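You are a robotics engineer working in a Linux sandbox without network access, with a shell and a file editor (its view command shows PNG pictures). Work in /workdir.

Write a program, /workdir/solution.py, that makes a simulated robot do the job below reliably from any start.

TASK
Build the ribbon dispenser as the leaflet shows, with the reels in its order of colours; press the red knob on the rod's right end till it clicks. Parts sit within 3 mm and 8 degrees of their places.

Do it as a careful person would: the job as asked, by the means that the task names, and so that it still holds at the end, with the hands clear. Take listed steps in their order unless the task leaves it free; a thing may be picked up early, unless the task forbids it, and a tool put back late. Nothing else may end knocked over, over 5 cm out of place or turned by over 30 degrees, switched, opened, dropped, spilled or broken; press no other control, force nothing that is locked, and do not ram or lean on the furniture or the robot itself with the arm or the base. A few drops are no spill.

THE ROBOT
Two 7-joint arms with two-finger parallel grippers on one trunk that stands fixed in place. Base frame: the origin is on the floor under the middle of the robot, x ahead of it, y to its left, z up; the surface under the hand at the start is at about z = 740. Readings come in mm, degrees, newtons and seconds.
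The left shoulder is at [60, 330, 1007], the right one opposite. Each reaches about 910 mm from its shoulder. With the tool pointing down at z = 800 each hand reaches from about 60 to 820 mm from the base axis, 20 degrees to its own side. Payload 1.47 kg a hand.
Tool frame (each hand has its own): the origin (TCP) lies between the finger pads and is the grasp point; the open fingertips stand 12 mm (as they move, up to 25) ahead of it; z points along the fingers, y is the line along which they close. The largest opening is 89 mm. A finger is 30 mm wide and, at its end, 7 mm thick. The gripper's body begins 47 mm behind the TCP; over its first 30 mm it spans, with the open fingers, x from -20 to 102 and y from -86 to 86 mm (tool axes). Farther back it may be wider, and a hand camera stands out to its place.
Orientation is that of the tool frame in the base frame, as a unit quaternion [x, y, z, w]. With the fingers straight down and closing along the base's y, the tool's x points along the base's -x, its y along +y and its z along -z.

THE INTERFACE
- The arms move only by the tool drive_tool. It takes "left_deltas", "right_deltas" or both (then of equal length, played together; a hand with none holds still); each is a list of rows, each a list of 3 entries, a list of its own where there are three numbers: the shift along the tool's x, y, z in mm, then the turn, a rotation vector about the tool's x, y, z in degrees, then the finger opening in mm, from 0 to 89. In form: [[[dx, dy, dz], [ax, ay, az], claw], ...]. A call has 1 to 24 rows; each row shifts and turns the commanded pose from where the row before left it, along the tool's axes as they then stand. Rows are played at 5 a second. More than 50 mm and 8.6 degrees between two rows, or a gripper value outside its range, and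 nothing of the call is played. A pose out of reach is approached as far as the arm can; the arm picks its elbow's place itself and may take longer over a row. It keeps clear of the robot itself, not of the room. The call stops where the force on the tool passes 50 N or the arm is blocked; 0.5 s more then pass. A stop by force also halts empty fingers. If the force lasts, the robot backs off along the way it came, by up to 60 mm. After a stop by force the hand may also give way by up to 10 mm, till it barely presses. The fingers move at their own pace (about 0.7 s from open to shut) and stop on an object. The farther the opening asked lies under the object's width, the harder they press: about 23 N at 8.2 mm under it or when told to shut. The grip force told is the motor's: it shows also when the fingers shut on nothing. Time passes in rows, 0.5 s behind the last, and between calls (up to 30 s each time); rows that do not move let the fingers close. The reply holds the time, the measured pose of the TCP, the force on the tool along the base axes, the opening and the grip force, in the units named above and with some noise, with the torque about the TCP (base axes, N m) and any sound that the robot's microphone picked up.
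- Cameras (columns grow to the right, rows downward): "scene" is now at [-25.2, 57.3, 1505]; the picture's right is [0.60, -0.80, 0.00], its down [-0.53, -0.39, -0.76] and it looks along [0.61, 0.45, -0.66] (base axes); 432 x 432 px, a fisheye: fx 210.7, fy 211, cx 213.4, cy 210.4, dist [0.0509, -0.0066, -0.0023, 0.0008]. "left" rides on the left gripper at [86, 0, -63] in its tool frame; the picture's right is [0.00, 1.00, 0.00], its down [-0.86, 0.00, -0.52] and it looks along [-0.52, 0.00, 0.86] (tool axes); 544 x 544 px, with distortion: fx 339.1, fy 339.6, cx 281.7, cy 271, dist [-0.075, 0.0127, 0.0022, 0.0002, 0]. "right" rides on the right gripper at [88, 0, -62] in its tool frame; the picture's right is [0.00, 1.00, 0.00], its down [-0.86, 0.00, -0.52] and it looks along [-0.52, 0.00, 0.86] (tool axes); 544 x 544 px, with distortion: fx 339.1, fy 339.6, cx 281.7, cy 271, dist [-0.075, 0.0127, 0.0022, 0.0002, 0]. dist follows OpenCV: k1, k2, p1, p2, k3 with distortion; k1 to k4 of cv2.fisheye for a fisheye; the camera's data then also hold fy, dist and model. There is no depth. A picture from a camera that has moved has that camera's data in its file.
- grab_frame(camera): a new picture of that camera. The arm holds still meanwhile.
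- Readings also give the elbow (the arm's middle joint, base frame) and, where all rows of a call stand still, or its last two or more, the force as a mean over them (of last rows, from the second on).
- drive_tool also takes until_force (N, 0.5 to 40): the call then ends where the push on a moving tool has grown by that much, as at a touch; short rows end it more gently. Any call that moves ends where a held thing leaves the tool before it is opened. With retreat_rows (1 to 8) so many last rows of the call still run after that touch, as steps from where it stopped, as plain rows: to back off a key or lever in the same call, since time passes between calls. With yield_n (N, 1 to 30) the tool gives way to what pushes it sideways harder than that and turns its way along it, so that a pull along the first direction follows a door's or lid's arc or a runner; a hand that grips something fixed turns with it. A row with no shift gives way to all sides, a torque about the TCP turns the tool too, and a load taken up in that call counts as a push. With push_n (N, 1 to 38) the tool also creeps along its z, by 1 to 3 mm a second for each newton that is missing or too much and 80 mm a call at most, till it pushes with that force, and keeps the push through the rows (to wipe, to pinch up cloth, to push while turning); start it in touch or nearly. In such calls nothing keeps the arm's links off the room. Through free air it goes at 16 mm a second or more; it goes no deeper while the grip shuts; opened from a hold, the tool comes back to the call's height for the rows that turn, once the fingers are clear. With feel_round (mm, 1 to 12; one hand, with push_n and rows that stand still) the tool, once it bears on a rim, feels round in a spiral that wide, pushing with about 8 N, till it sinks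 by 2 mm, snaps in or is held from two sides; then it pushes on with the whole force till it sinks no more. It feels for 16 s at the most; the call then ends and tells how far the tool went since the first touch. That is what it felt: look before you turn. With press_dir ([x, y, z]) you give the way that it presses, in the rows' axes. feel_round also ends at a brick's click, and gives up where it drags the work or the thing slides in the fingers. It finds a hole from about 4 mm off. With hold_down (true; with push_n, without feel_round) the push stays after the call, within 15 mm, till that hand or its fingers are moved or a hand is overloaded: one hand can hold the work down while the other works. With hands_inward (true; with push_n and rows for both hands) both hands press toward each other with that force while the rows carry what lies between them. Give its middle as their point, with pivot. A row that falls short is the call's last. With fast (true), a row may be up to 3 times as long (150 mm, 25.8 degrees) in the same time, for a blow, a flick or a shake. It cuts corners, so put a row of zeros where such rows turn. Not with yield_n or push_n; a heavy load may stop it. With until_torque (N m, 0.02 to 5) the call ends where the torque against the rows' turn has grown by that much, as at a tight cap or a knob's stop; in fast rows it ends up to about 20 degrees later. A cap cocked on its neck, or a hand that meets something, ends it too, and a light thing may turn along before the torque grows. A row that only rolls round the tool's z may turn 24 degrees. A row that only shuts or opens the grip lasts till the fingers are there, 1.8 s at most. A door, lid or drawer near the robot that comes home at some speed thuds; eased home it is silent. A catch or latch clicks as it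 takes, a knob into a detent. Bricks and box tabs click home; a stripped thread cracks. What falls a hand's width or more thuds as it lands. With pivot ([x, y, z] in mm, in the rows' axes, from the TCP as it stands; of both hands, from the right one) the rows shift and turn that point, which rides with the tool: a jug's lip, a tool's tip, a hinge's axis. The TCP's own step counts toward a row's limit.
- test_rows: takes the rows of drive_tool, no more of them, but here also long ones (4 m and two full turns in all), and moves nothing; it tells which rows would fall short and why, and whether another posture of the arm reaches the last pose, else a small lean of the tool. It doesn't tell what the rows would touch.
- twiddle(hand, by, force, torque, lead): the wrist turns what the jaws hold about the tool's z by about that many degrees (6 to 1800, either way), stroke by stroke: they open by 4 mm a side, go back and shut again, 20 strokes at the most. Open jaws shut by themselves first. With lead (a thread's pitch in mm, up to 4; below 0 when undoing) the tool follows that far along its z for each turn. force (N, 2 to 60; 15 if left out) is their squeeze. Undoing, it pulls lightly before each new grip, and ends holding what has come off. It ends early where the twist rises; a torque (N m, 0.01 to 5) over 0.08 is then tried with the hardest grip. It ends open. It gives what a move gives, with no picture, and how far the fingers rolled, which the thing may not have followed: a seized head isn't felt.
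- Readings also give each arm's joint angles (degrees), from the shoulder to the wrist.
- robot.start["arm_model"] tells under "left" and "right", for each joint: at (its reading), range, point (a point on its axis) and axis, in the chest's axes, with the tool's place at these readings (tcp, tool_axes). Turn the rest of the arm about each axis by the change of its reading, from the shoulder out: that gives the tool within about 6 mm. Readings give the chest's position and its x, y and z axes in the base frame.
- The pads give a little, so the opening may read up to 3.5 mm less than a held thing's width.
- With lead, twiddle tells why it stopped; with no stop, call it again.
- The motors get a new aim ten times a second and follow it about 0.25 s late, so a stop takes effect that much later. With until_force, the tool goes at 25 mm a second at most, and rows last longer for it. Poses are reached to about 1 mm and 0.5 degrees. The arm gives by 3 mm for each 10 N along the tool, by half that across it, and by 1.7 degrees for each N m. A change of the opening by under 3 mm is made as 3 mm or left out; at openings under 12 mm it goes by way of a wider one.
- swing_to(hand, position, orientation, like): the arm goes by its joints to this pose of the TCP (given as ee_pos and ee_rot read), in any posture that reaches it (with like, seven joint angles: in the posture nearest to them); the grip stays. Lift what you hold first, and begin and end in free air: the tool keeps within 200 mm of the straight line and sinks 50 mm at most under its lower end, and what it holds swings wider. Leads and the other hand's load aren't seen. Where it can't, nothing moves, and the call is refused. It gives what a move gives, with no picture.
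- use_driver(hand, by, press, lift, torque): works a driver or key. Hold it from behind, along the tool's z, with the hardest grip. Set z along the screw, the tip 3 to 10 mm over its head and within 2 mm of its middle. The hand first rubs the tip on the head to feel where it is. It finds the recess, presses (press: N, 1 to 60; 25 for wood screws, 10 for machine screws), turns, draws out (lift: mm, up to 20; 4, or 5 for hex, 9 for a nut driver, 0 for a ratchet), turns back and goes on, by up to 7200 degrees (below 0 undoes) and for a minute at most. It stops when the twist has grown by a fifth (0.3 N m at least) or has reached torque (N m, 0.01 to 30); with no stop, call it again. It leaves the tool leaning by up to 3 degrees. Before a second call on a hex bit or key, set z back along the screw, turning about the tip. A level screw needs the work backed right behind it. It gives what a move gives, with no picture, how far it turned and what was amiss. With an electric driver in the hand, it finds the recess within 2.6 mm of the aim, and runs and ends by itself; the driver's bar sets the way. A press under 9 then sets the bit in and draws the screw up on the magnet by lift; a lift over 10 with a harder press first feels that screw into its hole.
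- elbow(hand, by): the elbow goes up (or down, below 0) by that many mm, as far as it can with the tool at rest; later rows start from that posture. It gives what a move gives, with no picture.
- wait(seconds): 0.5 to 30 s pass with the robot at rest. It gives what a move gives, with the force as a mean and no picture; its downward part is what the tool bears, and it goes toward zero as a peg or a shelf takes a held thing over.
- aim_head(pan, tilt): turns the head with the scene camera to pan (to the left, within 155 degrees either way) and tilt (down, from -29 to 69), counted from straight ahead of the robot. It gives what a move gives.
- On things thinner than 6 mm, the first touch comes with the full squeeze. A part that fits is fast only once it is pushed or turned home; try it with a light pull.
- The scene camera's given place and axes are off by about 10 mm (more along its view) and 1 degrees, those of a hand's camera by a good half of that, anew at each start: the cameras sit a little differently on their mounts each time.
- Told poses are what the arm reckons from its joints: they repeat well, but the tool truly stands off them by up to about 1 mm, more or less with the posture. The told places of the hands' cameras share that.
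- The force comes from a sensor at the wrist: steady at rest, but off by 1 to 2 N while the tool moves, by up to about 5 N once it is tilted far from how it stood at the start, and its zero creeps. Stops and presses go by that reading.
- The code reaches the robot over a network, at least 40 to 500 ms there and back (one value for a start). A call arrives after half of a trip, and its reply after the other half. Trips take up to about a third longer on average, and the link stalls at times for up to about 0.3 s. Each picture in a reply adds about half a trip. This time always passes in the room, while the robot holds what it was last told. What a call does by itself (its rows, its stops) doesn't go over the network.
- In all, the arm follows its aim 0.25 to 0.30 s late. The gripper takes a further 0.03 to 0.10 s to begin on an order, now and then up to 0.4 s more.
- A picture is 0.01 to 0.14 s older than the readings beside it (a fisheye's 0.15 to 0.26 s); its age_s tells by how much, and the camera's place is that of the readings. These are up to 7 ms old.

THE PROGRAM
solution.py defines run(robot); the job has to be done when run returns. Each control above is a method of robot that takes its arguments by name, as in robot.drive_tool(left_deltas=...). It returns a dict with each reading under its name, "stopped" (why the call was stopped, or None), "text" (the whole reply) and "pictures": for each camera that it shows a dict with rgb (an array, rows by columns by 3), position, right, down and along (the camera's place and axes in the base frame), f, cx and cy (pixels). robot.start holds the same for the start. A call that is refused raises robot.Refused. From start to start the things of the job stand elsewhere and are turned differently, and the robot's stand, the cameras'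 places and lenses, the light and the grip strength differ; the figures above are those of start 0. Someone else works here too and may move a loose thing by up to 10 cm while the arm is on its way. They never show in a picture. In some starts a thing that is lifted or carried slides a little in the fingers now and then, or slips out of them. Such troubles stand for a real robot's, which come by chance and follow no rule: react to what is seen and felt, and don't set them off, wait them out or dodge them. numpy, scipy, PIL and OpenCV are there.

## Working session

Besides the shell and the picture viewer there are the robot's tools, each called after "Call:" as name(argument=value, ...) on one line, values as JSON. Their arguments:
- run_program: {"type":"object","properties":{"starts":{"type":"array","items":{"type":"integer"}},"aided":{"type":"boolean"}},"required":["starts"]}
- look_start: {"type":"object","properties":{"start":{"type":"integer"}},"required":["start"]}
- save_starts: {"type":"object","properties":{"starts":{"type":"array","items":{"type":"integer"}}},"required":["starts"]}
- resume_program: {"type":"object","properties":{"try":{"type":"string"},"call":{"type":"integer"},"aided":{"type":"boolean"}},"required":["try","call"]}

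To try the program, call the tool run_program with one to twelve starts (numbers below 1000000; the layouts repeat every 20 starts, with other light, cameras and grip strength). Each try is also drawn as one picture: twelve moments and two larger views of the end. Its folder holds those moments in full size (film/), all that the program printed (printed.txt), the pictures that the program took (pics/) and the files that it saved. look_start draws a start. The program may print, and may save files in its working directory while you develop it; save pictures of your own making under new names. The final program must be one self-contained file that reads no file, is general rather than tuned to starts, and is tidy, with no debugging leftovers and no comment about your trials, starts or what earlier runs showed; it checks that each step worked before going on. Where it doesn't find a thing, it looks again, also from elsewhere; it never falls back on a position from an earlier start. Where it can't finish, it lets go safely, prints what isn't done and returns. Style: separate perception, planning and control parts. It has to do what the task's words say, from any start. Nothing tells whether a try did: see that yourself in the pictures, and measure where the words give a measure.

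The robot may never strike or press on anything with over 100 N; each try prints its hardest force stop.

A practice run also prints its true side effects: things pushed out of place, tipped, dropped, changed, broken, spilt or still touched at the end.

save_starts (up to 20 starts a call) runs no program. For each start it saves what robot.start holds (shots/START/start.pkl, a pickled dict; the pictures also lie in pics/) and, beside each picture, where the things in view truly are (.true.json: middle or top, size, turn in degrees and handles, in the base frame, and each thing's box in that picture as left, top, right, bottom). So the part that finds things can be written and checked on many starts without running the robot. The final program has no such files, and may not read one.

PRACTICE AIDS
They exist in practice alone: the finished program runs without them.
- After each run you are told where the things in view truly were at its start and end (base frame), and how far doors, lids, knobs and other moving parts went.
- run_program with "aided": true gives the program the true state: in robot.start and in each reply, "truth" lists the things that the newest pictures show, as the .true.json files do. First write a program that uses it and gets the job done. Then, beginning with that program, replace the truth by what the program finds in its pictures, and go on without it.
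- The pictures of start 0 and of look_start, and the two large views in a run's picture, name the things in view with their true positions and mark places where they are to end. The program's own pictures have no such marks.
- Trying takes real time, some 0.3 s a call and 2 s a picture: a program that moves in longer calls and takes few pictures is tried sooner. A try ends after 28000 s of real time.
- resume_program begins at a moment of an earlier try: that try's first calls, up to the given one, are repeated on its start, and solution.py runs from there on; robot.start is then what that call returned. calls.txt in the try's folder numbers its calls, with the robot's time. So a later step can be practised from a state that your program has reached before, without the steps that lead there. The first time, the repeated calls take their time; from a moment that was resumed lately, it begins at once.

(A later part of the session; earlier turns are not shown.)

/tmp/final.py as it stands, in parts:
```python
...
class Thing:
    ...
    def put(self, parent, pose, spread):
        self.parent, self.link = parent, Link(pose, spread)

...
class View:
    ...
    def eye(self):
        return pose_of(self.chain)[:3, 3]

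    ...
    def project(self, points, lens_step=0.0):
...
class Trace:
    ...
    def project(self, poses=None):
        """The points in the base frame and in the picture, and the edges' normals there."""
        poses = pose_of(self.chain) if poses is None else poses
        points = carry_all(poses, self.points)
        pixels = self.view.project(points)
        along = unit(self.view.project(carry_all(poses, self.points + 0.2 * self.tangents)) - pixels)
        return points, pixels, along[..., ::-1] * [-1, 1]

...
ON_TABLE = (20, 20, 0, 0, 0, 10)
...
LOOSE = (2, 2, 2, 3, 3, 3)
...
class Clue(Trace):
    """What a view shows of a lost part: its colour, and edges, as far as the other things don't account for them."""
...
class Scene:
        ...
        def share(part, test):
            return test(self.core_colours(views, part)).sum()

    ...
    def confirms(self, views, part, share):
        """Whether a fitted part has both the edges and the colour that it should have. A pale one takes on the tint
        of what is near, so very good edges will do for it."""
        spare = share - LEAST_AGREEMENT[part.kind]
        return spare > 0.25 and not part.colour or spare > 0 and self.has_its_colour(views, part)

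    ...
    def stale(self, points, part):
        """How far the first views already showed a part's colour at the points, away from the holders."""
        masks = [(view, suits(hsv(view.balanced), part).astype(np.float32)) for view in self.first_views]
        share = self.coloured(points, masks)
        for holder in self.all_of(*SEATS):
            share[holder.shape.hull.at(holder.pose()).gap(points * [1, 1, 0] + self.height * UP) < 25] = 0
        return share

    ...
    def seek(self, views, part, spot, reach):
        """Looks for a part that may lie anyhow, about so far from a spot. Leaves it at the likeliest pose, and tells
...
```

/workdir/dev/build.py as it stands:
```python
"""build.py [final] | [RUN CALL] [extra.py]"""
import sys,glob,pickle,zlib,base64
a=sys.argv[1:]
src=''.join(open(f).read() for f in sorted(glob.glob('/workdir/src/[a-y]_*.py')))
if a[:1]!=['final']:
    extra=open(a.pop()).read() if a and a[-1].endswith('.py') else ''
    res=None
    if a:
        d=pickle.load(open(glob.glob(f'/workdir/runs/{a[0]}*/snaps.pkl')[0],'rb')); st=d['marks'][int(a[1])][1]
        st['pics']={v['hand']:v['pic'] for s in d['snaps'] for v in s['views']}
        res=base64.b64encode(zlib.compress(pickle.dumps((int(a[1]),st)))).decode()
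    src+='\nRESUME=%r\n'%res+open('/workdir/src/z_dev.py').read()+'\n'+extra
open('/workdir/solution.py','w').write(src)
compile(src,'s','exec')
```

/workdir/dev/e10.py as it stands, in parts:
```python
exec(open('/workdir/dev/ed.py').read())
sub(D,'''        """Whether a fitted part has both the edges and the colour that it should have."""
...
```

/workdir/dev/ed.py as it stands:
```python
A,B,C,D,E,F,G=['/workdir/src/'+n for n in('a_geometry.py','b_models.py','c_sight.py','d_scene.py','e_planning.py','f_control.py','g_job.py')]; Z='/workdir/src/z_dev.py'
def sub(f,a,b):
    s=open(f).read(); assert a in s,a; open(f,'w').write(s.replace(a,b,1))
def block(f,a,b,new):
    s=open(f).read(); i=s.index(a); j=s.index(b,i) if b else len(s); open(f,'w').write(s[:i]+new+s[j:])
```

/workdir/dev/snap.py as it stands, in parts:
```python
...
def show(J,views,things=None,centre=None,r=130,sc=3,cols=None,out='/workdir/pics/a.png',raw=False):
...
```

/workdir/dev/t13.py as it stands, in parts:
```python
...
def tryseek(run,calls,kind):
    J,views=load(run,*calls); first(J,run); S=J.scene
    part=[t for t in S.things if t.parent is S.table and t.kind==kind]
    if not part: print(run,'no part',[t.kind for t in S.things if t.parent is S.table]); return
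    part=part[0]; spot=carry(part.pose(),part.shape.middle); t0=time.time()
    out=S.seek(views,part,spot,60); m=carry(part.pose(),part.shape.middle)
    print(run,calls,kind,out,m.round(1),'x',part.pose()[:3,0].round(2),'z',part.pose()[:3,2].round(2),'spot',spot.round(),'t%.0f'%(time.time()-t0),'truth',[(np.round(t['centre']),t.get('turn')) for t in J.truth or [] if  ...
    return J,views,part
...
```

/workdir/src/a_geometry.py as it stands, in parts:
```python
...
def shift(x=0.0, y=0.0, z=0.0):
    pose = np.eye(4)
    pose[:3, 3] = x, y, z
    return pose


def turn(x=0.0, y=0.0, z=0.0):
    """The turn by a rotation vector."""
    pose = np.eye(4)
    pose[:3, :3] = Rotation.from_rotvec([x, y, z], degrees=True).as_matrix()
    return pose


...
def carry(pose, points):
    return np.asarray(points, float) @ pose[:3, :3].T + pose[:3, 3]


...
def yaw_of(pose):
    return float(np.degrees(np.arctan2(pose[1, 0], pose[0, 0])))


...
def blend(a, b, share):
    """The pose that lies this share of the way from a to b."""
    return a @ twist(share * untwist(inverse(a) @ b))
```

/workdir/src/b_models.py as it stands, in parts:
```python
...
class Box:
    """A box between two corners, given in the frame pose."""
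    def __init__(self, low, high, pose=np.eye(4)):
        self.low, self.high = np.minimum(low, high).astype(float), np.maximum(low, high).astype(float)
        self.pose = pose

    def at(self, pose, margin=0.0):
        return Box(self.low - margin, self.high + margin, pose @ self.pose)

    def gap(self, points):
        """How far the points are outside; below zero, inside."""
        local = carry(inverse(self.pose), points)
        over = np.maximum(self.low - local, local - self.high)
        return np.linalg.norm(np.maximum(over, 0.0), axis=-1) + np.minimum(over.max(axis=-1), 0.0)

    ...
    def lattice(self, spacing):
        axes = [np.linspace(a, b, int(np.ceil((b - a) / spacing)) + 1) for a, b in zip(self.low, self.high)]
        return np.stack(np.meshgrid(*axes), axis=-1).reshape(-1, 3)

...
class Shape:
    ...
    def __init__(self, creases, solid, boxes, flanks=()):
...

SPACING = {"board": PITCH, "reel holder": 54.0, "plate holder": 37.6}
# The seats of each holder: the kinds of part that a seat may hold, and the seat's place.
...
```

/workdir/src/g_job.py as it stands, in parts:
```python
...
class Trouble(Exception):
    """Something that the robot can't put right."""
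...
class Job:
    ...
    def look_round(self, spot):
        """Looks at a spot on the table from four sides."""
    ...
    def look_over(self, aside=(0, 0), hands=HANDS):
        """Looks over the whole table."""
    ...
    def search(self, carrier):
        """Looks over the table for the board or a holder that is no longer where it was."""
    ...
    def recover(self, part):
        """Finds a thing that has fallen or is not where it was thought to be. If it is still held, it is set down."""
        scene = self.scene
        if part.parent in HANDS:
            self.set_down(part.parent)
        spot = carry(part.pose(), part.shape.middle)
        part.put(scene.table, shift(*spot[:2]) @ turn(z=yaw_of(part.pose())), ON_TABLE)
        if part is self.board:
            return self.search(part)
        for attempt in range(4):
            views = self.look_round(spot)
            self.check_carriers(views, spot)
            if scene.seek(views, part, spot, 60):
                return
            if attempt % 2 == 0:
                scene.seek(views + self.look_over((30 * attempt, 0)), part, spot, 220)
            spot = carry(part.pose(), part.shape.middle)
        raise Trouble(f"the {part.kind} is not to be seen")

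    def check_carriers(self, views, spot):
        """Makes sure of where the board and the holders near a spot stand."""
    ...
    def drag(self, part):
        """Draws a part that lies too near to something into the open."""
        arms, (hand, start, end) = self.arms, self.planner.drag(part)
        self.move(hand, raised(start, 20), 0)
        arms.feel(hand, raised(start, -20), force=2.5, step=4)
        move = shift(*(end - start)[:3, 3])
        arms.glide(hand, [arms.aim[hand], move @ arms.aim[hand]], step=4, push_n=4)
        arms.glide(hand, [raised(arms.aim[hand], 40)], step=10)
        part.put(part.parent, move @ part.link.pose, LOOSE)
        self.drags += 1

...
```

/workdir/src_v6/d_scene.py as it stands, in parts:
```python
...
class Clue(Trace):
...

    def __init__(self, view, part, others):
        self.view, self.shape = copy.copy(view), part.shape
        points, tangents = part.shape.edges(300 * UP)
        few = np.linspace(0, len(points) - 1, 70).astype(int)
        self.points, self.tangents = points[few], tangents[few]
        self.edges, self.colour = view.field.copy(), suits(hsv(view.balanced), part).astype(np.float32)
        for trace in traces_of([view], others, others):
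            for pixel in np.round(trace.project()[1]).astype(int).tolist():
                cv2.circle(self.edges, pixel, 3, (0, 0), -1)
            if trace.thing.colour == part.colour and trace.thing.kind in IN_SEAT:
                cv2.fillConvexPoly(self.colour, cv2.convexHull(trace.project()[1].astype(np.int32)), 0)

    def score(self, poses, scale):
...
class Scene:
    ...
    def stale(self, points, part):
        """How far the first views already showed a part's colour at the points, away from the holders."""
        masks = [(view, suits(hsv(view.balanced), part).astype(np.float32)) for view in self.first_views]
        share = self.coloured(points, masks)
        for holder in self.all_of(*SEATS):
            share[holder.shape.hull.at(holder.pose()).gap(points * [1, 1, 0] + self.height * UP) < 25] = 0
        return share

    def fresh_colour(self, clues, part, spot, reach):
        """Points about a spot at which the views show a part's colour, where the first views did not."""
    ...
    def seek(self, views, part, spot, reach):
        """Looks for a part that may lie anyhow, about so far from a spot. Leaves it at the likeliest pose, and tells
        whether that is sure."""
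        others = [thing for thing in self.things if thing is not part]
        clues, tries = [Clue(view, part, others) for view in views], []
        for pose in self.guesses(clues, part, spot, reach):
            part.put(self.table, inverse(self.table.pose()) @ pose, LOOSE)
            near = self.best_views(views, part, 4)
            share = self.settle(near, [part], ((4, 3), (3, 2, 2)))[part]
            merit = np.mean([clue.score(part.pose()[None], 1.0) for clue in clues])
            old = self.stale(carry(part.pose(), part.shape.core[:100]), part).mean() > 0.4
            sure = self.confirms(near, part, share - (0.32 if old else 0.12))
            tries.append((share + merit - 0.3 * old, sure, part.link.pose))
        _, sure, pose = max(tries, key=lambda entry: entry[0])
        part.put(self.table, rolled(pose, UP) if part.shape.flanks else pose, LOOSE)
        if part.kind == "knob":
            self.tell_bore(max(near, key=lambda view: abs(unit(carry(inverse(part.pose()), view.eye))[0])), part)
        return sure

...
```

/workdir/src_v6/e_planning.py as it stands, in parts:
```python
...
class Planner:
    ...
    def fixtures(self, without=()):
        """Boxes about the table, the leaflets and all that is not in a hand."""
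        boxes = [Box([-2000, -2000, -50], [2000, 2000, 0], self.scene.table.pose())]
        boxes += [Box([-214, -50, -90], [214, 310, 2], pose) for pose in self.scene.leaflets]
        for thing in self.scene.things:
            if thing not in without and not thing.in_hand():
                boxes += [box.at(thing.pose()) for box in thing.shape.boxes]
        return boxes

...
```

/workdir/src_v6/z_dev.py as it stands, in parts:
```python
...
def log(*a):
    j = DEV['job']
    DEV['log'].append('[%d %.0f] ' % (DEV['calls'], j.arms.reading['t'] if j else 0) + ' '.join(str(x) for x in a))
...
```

View /workdir/pics/a.png

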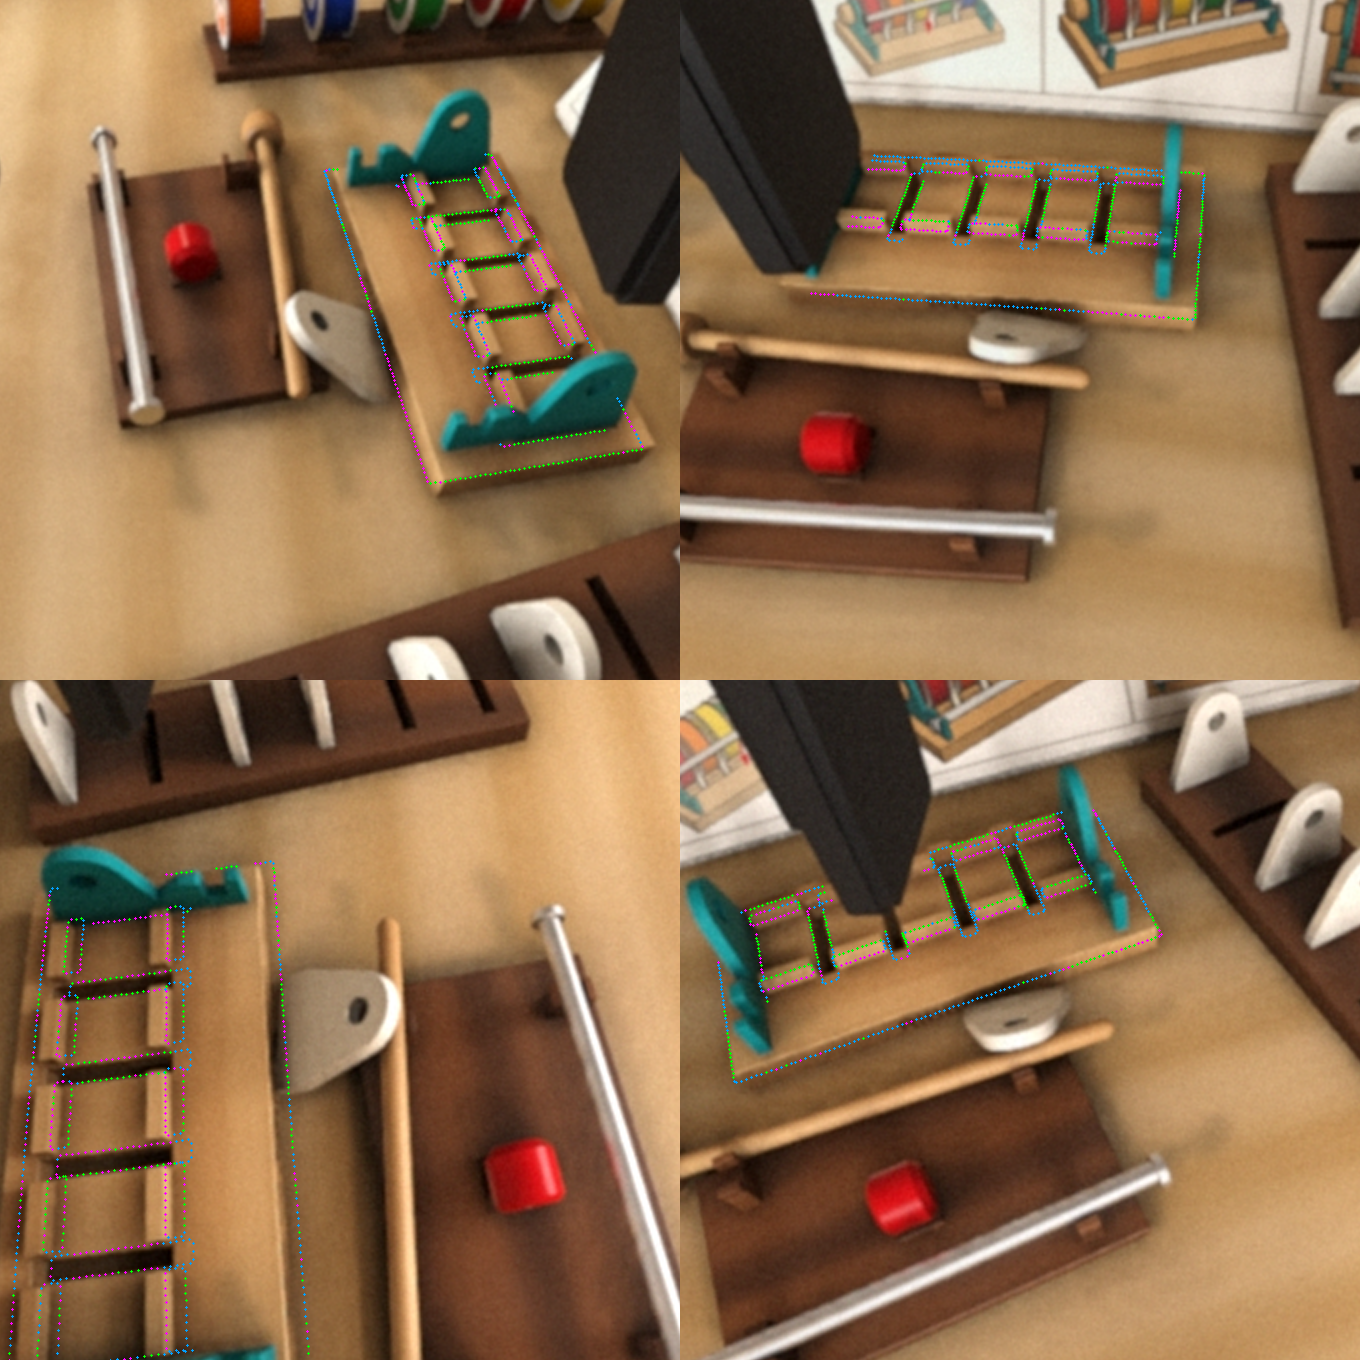

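```bash
cd /workdir && export OMP_NUM_THREADS=1 && python3 - <<'E'
exec(open('/workdir/dev/ed.py').read())
sub(B,'''SPACING = {"board"''','''LEAFLET = Box([-214, -50, -90], [214, 310, 2])      # a leaflet and its stand: y runs up the sheet, z out of it
SPACING = {"board"''')
sub(E,'''Box([-214, -50, -90], [214, 310, 2], pose) for pose''','''LEAFLET.at(pose) for pose''')
sub(D,'''    def __init__(self, view, part, others):
        self.view, self.shape = copy.copy(view), part.shape''','''    def __init__(self, view, part, others, leaflets):
        self.view, self.shape = copy.copy(view), part.shape''')
sub(D,'''                cv2.fillConvexPoly(self.colour, cv2.convexHull(trace.project()[1].astype(np.int32)), 0)
''','''                self.blank(trace.project()[1])
        for pose in leaflets:
            self.blank(view.project(carry(pose, Box([-214, 0, 0], [214, 310, 0]).lattice(8.0))))

    def blank(self, pixels):
        pixels = pixels[(pixels > -99).all(axis=1)]
        if len(pixels):
            cv2.fillConvexPoly(self.colour, cv2.convexHull(pixels.astype(np.int32)), 0)
''')
sub(D,'''[Clue(view, part, others) for view in views]''','''[Clue(view, part, others, self.leaflets) for view in views]''')
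sub(D,'''        """How far the first views already showed a part's colour at the points, away from the holders."""''',
'''        """How far the first views already showed a part's colour at the points, away from the holders. What is
        printed on a leaflet is stale in any case."""''')
sub(D,''' < 25] = 0
        return share''',''' < 25] = 0
        for pose in self.leaflets:
            share[LEAFLET.at(pose).gap(points) < 1] = 1
        return share''')
block(G,'''        spot = carry(part.pose(), part.shape.middle)
        part.put(scene.table, shift(*spot[:2])''','''        raise Trouble(f"the {part.kind} is not to be seen")

    def check_carriers''','''        spot = last_seen = carry(part.pose(), part.shape.middle)
        part.put(scene.table, shift(*spot[:2]) @ turn(z=yaw_of(part.pose())), ON_TABLE)
        if part is self.board:
            return self.search(part)
        for attempt in range(4):
            views = self.look_round(spot)
            self.check_carriers(views, spot)
            if scene.seek(views, part, spot, 60):
                return
            if attempt % 2 == 0:
                scene.seek(views + self.look_over((30 * attempt, 0)), part, last_seen, 220)
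            spot = carry(part.pose(), part.shape.middle)
''')
sub(G,'''part.put(part.parent, move @ part.link.pose, LOOSE)''','''part.put(part.parent, blend(np.eye(4), move, 0.6) @ part.link.pose, LOOSE)''')
E
cat > /tmp/v.py <<'E'
exec(open('/workdir/dev/t13.py').read())
cases=[('027_start78',(282,285,289,292),'divider'),('027_start81',(507,510,515,518),'rod'),('027_start81',(552,555,560,564),'rod'),('027_start86',(293,296,298,299),'cheek'),('027_start81',(568,571,576,579),'rod'),('027_start78',(262,265,269,272),'divider')]
for c in cases[int(sys.argv[1])::2]: tryseek(*c)
E
python3 /tmp/v.py 0 & python3 /tmp/v.py 1; wait
```

```text
027_start78 (282, 285, 289, 292) divider True [464.1 -24.6 758.4] x [-0.65  0.05 -0.76] z [-0.76  0.07  0.65] spot [430. -79. 767.] t4 truth [(array([464., -25., 759.]), None), (array([ 465., -175.,  771.]), None), (array([ 502., -168.,  771.]), None)]
027_start81 (507, 510, 515, 518) rod True [551.7  71.2 785.2] x [ 0.31 -0.95  0.02] z [-0.01  0.02  1.  ] spot [553.  69. 740.] t5 truth [(array([551.,  71., 784.]), None)]
027_start81 (552, 555, 560, 564) rod True [551.5  71.3 783.6] x [ 0.31 -0.95 -0.  ] z [ 0. -0.  1.] spot [552.  71. 783.] t4 truth [(array([551.,  71., 784.]), None)]
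027_start86 (293, 296, 298, 299) cheek False [490.7 356.7 766.5] x [-0.   -0.94 -0.34] z [-0.06 -0.34  0.94] spot [501. 387. 752.] t4 truth []
027_start81 (568, 571, 576, 579) rod True [ 664.5 -112.1  754.6] x [-0.  1.  0.] z [ 0. -0.  1.] spot [730.  24. 831.] t5 truth []
027_start78 (262, 265, 269, 272) divider True [462.6 -22.7 759.9] x [-0.75  0.05 -0.66] z [-0.66  0.03  0.75] spot [524.  29. 767.] t4 truth [(array([463., -22., 761.]), None)]
```

```bash
cd /workdir && export OMP_NUM_THREADS=1 && cat > /tmp/v.py <<'E'
exec(open('/workdir/dev/t13.py').read())
J,views,part=tryseek('027_start81',(568,571,576,579),'rod')
print(J.scene.stale(carry(part.pose(), part.shape.core[:100]), part).mean(), [l[:3,3].round() for l in J.scene.leaflets], [round(yaw_of(l)) for l in J.scene.leaflets])
show(J,views,things=[part],sc=1,cols=2)
E
python3 /tmp/v.py
```

```text
027_start81 (568, 571, 576, 579) rod True [ 664.5 -112.1  754.6] x [-0.  1.  0.] z [ 0. -0.  1.] spot [730.  24. 831.] t4 truth []
0.52 [array([660.,  -4., 740.]), array([678., 598., 740.])] [-90, -90]
```

View /workdir/pics/a.png

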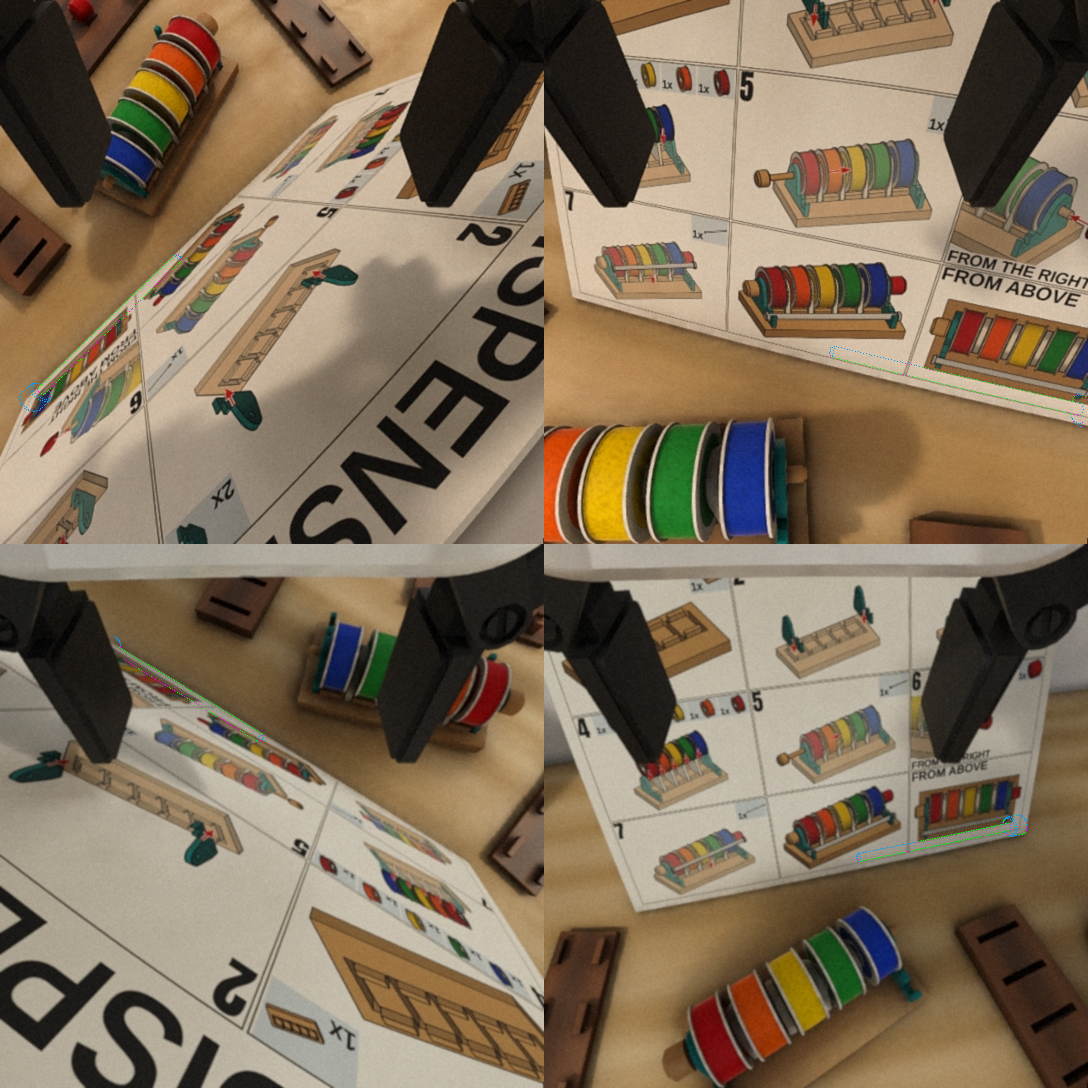

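```bash
cd /workdir && export OMP_NUM_THREADS=1 && python3 - <<'E'
exec(open('/workdir/dev/ed.py').read())
sub(D,'''        """How far the first views already showed a part's colour at the points, away from the holders. What is
        printed on a leaflet is stale in any case."""''','''        """How far the first views already showed a part's colour at the points, away from the holders."""''')
sub(D,'''        for pose in self.leaflets:
            share[LEAFLET.at(pose).gap(points) < 1] = 1
        return share
''','''        return np.maximum(share, self.printed(points))

    def printed(self, points):
        """Whether the points lie on or behind a leaflet, where all that is seen is a drawing."""
        return np.any([LEAFLET.at(pose).gap(points) < 1 for pose in self.leaflets], axis=0)
''')
sub(D,'''            old = self.stale(carry(part.pose(), part.shape.core[:100]), part).mean() > 0.4
            sure = self.confirms(near, part, share - (0.32 if old else 0.12))
''','''            core = carry(part.pose(), part.shape.core[:100])
            old = self.stale(core, part).mean() > 0.4
            sure = self.printed(core).mean() < 0.3 and self.confirms(near, part, share - (0.32 if old else 0.12))
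''')
E
for s in 76 77 79 80 82 83 84 85 87; do r=runs/027_start$s; echo "## $r"; grep -E "DROP|seek|SWING|== (hand_on|search|drag)|STOP [^ds]|sees.*False|gauge.*False|follow.*False" $r/log.txt | sed -E 's/ x \[.*agree/ agree/; s/seek \[[^]]*\]/seek/; s/ real.*//; s/ slack.*//; s/  +/ /g' | cut -c1-110 | awk '{printf "%s | ", $0} END{print ""}' | sed -E 's/\[([0-9]+) [0-9]+\]/\1/g' | cut -c1-1800; done
```

```text
## runs/027_start76
48 DROP cheek | 65 seek cheek teal True [406.2 -40.2 769.6] agree 0.79 truth [406. -41. 769.] | 237 DROP reel | 252 seek reel red True [472.7 256. 773.3] agree 0.84 truth [473. 256. 773.] | 264 == hand_on reel | 322 DROP reel | 338 seek reel orange True [385.3 246.3 769. ] agree 0.64 truth [386. 246. 768.] | 470 DROP rod | 485 seek rod None True [343.9 114.1 764.2] agree 0.62 truth [344. 114. 764.] | 598 DROP bar | 614 seek bar None True [385.7 119.2 746.3] agree 0.34 truth [386. 119. 747.] | 
## runs/027_start77
93 DROP cheek | 110 seek cheek teal True [523.3 1. 742.5] agree 0.78 truth [525. 2. 743.] | 126 sees [126] cheek False [ 1.27 -1.01 -0.48 -0.2 -0.53 0.82] agree 0.03 | 140 seek cheek teal True [531.2 -3.1 742.7] agree 0.84 truth [532. -2. 743.] | 154 == hand_on cheek | 186 r 32 p [582.1 105.3 872.1] e [-23.4 -17.8 9.8 5.4 -0.5 -22.4] F [-0.3 0.1 0.3] w 5.9 STOP the pose i | 187 r 3 p [582.4 104. 883. ] e [ 0.3 -1.3 -19.1 0.1 0. -0.1] F [ 0. -0.5 0.3] w 5.9 STOP the pose is out | 378 DROP reel | 393 seek reel yellow True [713.7 163.5 754. ] agree 0.38 truth [713. 163. 751.] | 407 == hand_on reel | 522 DROP rod | 538 seek rod None True [548.1 229.7 751.5] agree 0.66 truth [548. 231. 752.] | 
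## runs/027_start79
80 seek cheek teal True [ 438.2 -105.6 775.4] agree 0.59 truth [ 438. -105. 776.] | 124 DROP cheek | 141 seek cheek teal True [528. -41.3 757.7] agree 0.76 truth [529. -41. 758.] | 154 == hand_on cheek | 229 DROP divider | 246 seek divider None True [474.2 -85.1 770. ] agree 0.75 truth [474. -84. 771.] | 412 seek reel yellow True [552.7 315.5 758.3] agree 0.78 truth [552. 316. 758.] | 425 == hand_on reel | 590 DROP knob | 608 seek knob red True [512.2 -30.3 750.6] agree 0.37 truth [512. -30. 751.] | 
## runs/027_start80
217 DROP reel | 243 seek reel red True [525.8 352.8 778.2] agree 0.86 truth [525. 353. 778.] | 306 DROP reel | 404 DROP rod | 415 seek rod None True [453.2 355. 754. ] agree 0.56 truth [453. 357. 752.] | 472 sees [472] knob False [ 0.38 -0.27 -0.02 0. -0.01 -0.39] agree 0.15 | 476 sees [476] knob False [ 1.33 -0.17 0.06 -0. 0.18 -0.08] agree 0.12 | 491 seek knob red True [276.6 81.5 759.3] agree 0.59 truth [277. 82. 759.] | 506 == hand_on knob | 526 seek knob red True [357.1 19.3 751.1] agree 0.71 truth [358. 20. 751.] | 
## runs/027_start82
69 DROP cheek | 86 seek cheek teal True [ 292.7 -220.8 770.7] agree 0.78 truth [ 293. -221. 771.] | 235 DROP divider | 252 seek divider None True [401. -84.7 742.6] agree 0.67 truth [401. -84. 743.] | 265 == hand_on divider | 370 DROP reel | 
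## runs/027_start83
93 DROP cheek | 112 seek cheek teal True [499.3 183.4 787.8] agree 0.68 truth [499. 184. 788.] | 173 DROP divider | 192 r 6 p [529.9 164.4 834.6] e [ -4.6 -1. -19.6 -0. -0. 0. ] F [0.4 0.8 1. ] w 17.9 STOP the pose is ou | 235 DROP divider | 254 seek divider None True [ 483.9 -124.9 771. ] agree 0.66 truth [ 484. -125. 771.] | 295 DROP divider | 360 DROP reel | 375 seek reel orange True [405.9 266.1 777.8] agree 0.67 truth [406. 266. 778.] | 544 DROP knob | 560 seek knob red True [339.3 32.9 756.7] agree 0.63 truth [339. 33. 757.] | 576 == hand_on knob | 598 seek knob red True [ 355.7 -177.3 748.7] agree 0.80 truth [ 355. -178. 749.] | 614 == hand_on knob | 636 seek knob red True [ 329.9 -182.6 748.8] agree 0.83 truth [ 330. -183. 749.] | 639 r 22 p [ 295. -202.7 857. ] e [ 5.6 34.7 48.6 9.7 -21.6 -41.1] F [ 0.8 -0.5 1.6] w 88.8 STOP the po | 646 r 10 p [ 313.2 -289. 856.8] e [ 23.8 -51.6 48.4 -0.1 -15.9 0.4] F [ 0.6 -0.6 1.6] w 88.8 STOP the p | 654 r 13 p [ 311.6 -287.4 855.1] e [ 22.2 -50. 46.7 -0.9 -14.7 7.1] F [ 0.6 -0.3 1.6] w 88.8 STOP the p | 719 DROP bar | 736 seek bar None True [420.5 118.8 745.9] agree 0.49 truth [419. 119. 747.] | 752 == hand_on bar | 
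## runs/027_start84
204 DROP divider | 221 seek divider None True [482.7 89.9 775.5] agree 0.56 truth [483. 90. 775.] | 319 DROP reel | 355 DROP reel | 371 seek reel green True [327.1 215.7 766.8] agree 0.70 truth [328. 216. 766.] | 
## runs/027_start85
104 DROP cheek | 110 l 33 p [ 492.2 -103.6 923.8] e [-10.4 54.2 4.2 0. -0.3 -20.5] F [-0.2 0. -0.6] w 88.4 STOP the pose  | 111 l 3 p [ 492.9 -103. 932.2] e [ 0.7 0.6 -21.6 -0. 0. 0. ] F [-0.2 -0.3 -0.1] w 88.4 STOP the pose is  | 133 seek cheek teal True [ 506.8 -149.4 781.2] agree 0.42 truth [ 507. -150. 781.] | 150 r 43 p [509. 91.6 873. ] e [ 1.7 -54.6 18.6 -0.5 0. 54.5] F [ 0. -0.1 0.6] w 5.9 STOP the pose is ou | 151 r 3 p [510.5 90.5 882.9] e [ 1.5 -1.1 -20.1 0.1 -0.1 0.2] F [ 0.2 -0.1 0.7] w 5.9 STOP the pose is o | 236 DROP divider | 255 seek divider None True [487.3 -91.2 766.6] agree 0.77 truth [488. -91. 767.] | 312 DROP divider | 330 seek divider None True [587.5 21.2 760.5] agree 0.69 truth [587. 21. 761.] | 344 == hand_on divider | 391 seek divider None True [504.4 22. 775.6] agree 0.80 truth [505. 22. 776.] | 555 seek reel blue True [350.2 233.4 766.4] agree 0.83 truth [351. 233. 766.] | 566 DROP reel | 568 == hand_on reel | 
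## runs/027_start87
118 DROP divider | 136 seek divider None True [384.1 -52.1 742.9] agree 0.84 truth [385. -52. 743.] | 150 == hand_on divider | 275 DROP reel | 290 seek reel red True [428.7 102.7 769.5] agree 0.77 truth [429. 103. 769.] | 304 == hand_on reel | 394 DROP reel | 411 seek reel yellow True [482.4 -11.5 783.7] agree 0.62 truth [483. -11. 784.] | 494 DROP rod | 512 seek rod None True [346.7 34.6 751.6] agree 0.77 truth [347. 35. 751.] | 534 == hand_on rod | 
```

```bash
cd /workdir && export OMP_NUM_THREADS=1 && cat > /tmp/v.py <<'E'
exec(open('/workdir/dev/t13.py').read())
cases=[('027_start78',(282,285,289,292),'divider'),('027_start81',(507,510,515,518),'rod'),('027_start81',(568,571,576,579),'rod'),('026_start73',(156,160,165,168),'divider')]
def calls(run,n):
    import re
    l=[l for l in open(glob.glob(f'/workdir/runs/{run}*/log.txt')[0]) if l.startswith('[%d '%n) and ' seek ' in l][0]
    return eval(re.search(r'seek (\[.*?\])',l).group(1))
cases+=[(r,calls(r,n),k) for r,n,k in (('027_start77',393,'reel'),('027_start76',614,'bar'),('027_start79',608,'knob'),('027_start85',330,'divider'))]
for c in cases[int(sys.argv[1])::2]: tryseek(*c)
E
(python3 /tmp/v.py 0 & python3 /tmp/v.py 1; wait) | cut -c1-230; python3 dev/build.py
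```

```text
027_start81 (507, 510, 515, 518) rod True [551.7  71.2 785.2] x [ 0.31 -0.95  0.02] z [-0.01  0.02  1.  ] spot [553.  69. 740.] t4 truth [(array([551.,  71., 784.]), None)]
027_start78 (282, 285, 289, 292) divider True [464.1 -24.6 758.4] x [-0.65  0.05 -0.76] z [-0.76  0.07  0.65] spot [430. -79. 767.] t4 truth [(array([464., -25., 759.]), None), (array([ 465., -175.,  771.]), None), (array([ 502., 
026_start73 (156, 160, 165, 168) divider True [421.7 -80.3 742.5] x [-0.01  0.01  1.  ] z [-0.21  0.98 -0.01] spot [ 475. -101.  768.] t4 truth [(array([423., -80., 743.]), None), (array([ 534., -165.,  771.]), None)]
027_start81 (568, 571, 576, 579) rod False [ 664.5 -112.1  754.6] x [-0.  1.  0.] z [ 0. -0.  1.] spot [730.  24. 831.] t4 truth []
027_start76 [603, 606, 610, 614] bar True [386.  119.3 747.1] x [ 0.18 -0.98  0.  ] z [-0.  0.  1.] spot [421. 127. 740.] t4 truth [(array([386., 119., 747.]), None)]
027_start77 [383, 386, 390, 393] reel True [713.1 162.5 756.2] x [-0.21 -0.13  0.97] z [0.82 0.51 0.25] spot [630.  78. 740.] t5 truth [(array([611., 110., 784.]), None), (array([616.,  79., 784.]), None), (array([713., 163., 751.
027_start85 [320, 323, 327, 330] divider True [587.4  21.2 760.6] x [-0.05  1.   -0.04] z [-0.83 -0.06 -0.56] spot [506.  24. 767.] t4 truth [(array([507., 116., 771.]), None), (array([507.,  85., 771.]), None), (array([506.,  53.
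027_start79 [597, 600, 605, 608] knob True [512.1 -30.2 750.7] x [-0.19  0.98 -0.  ] z [-0.  0.  1.] spot [362. 107. 740.] t6 truth []
```

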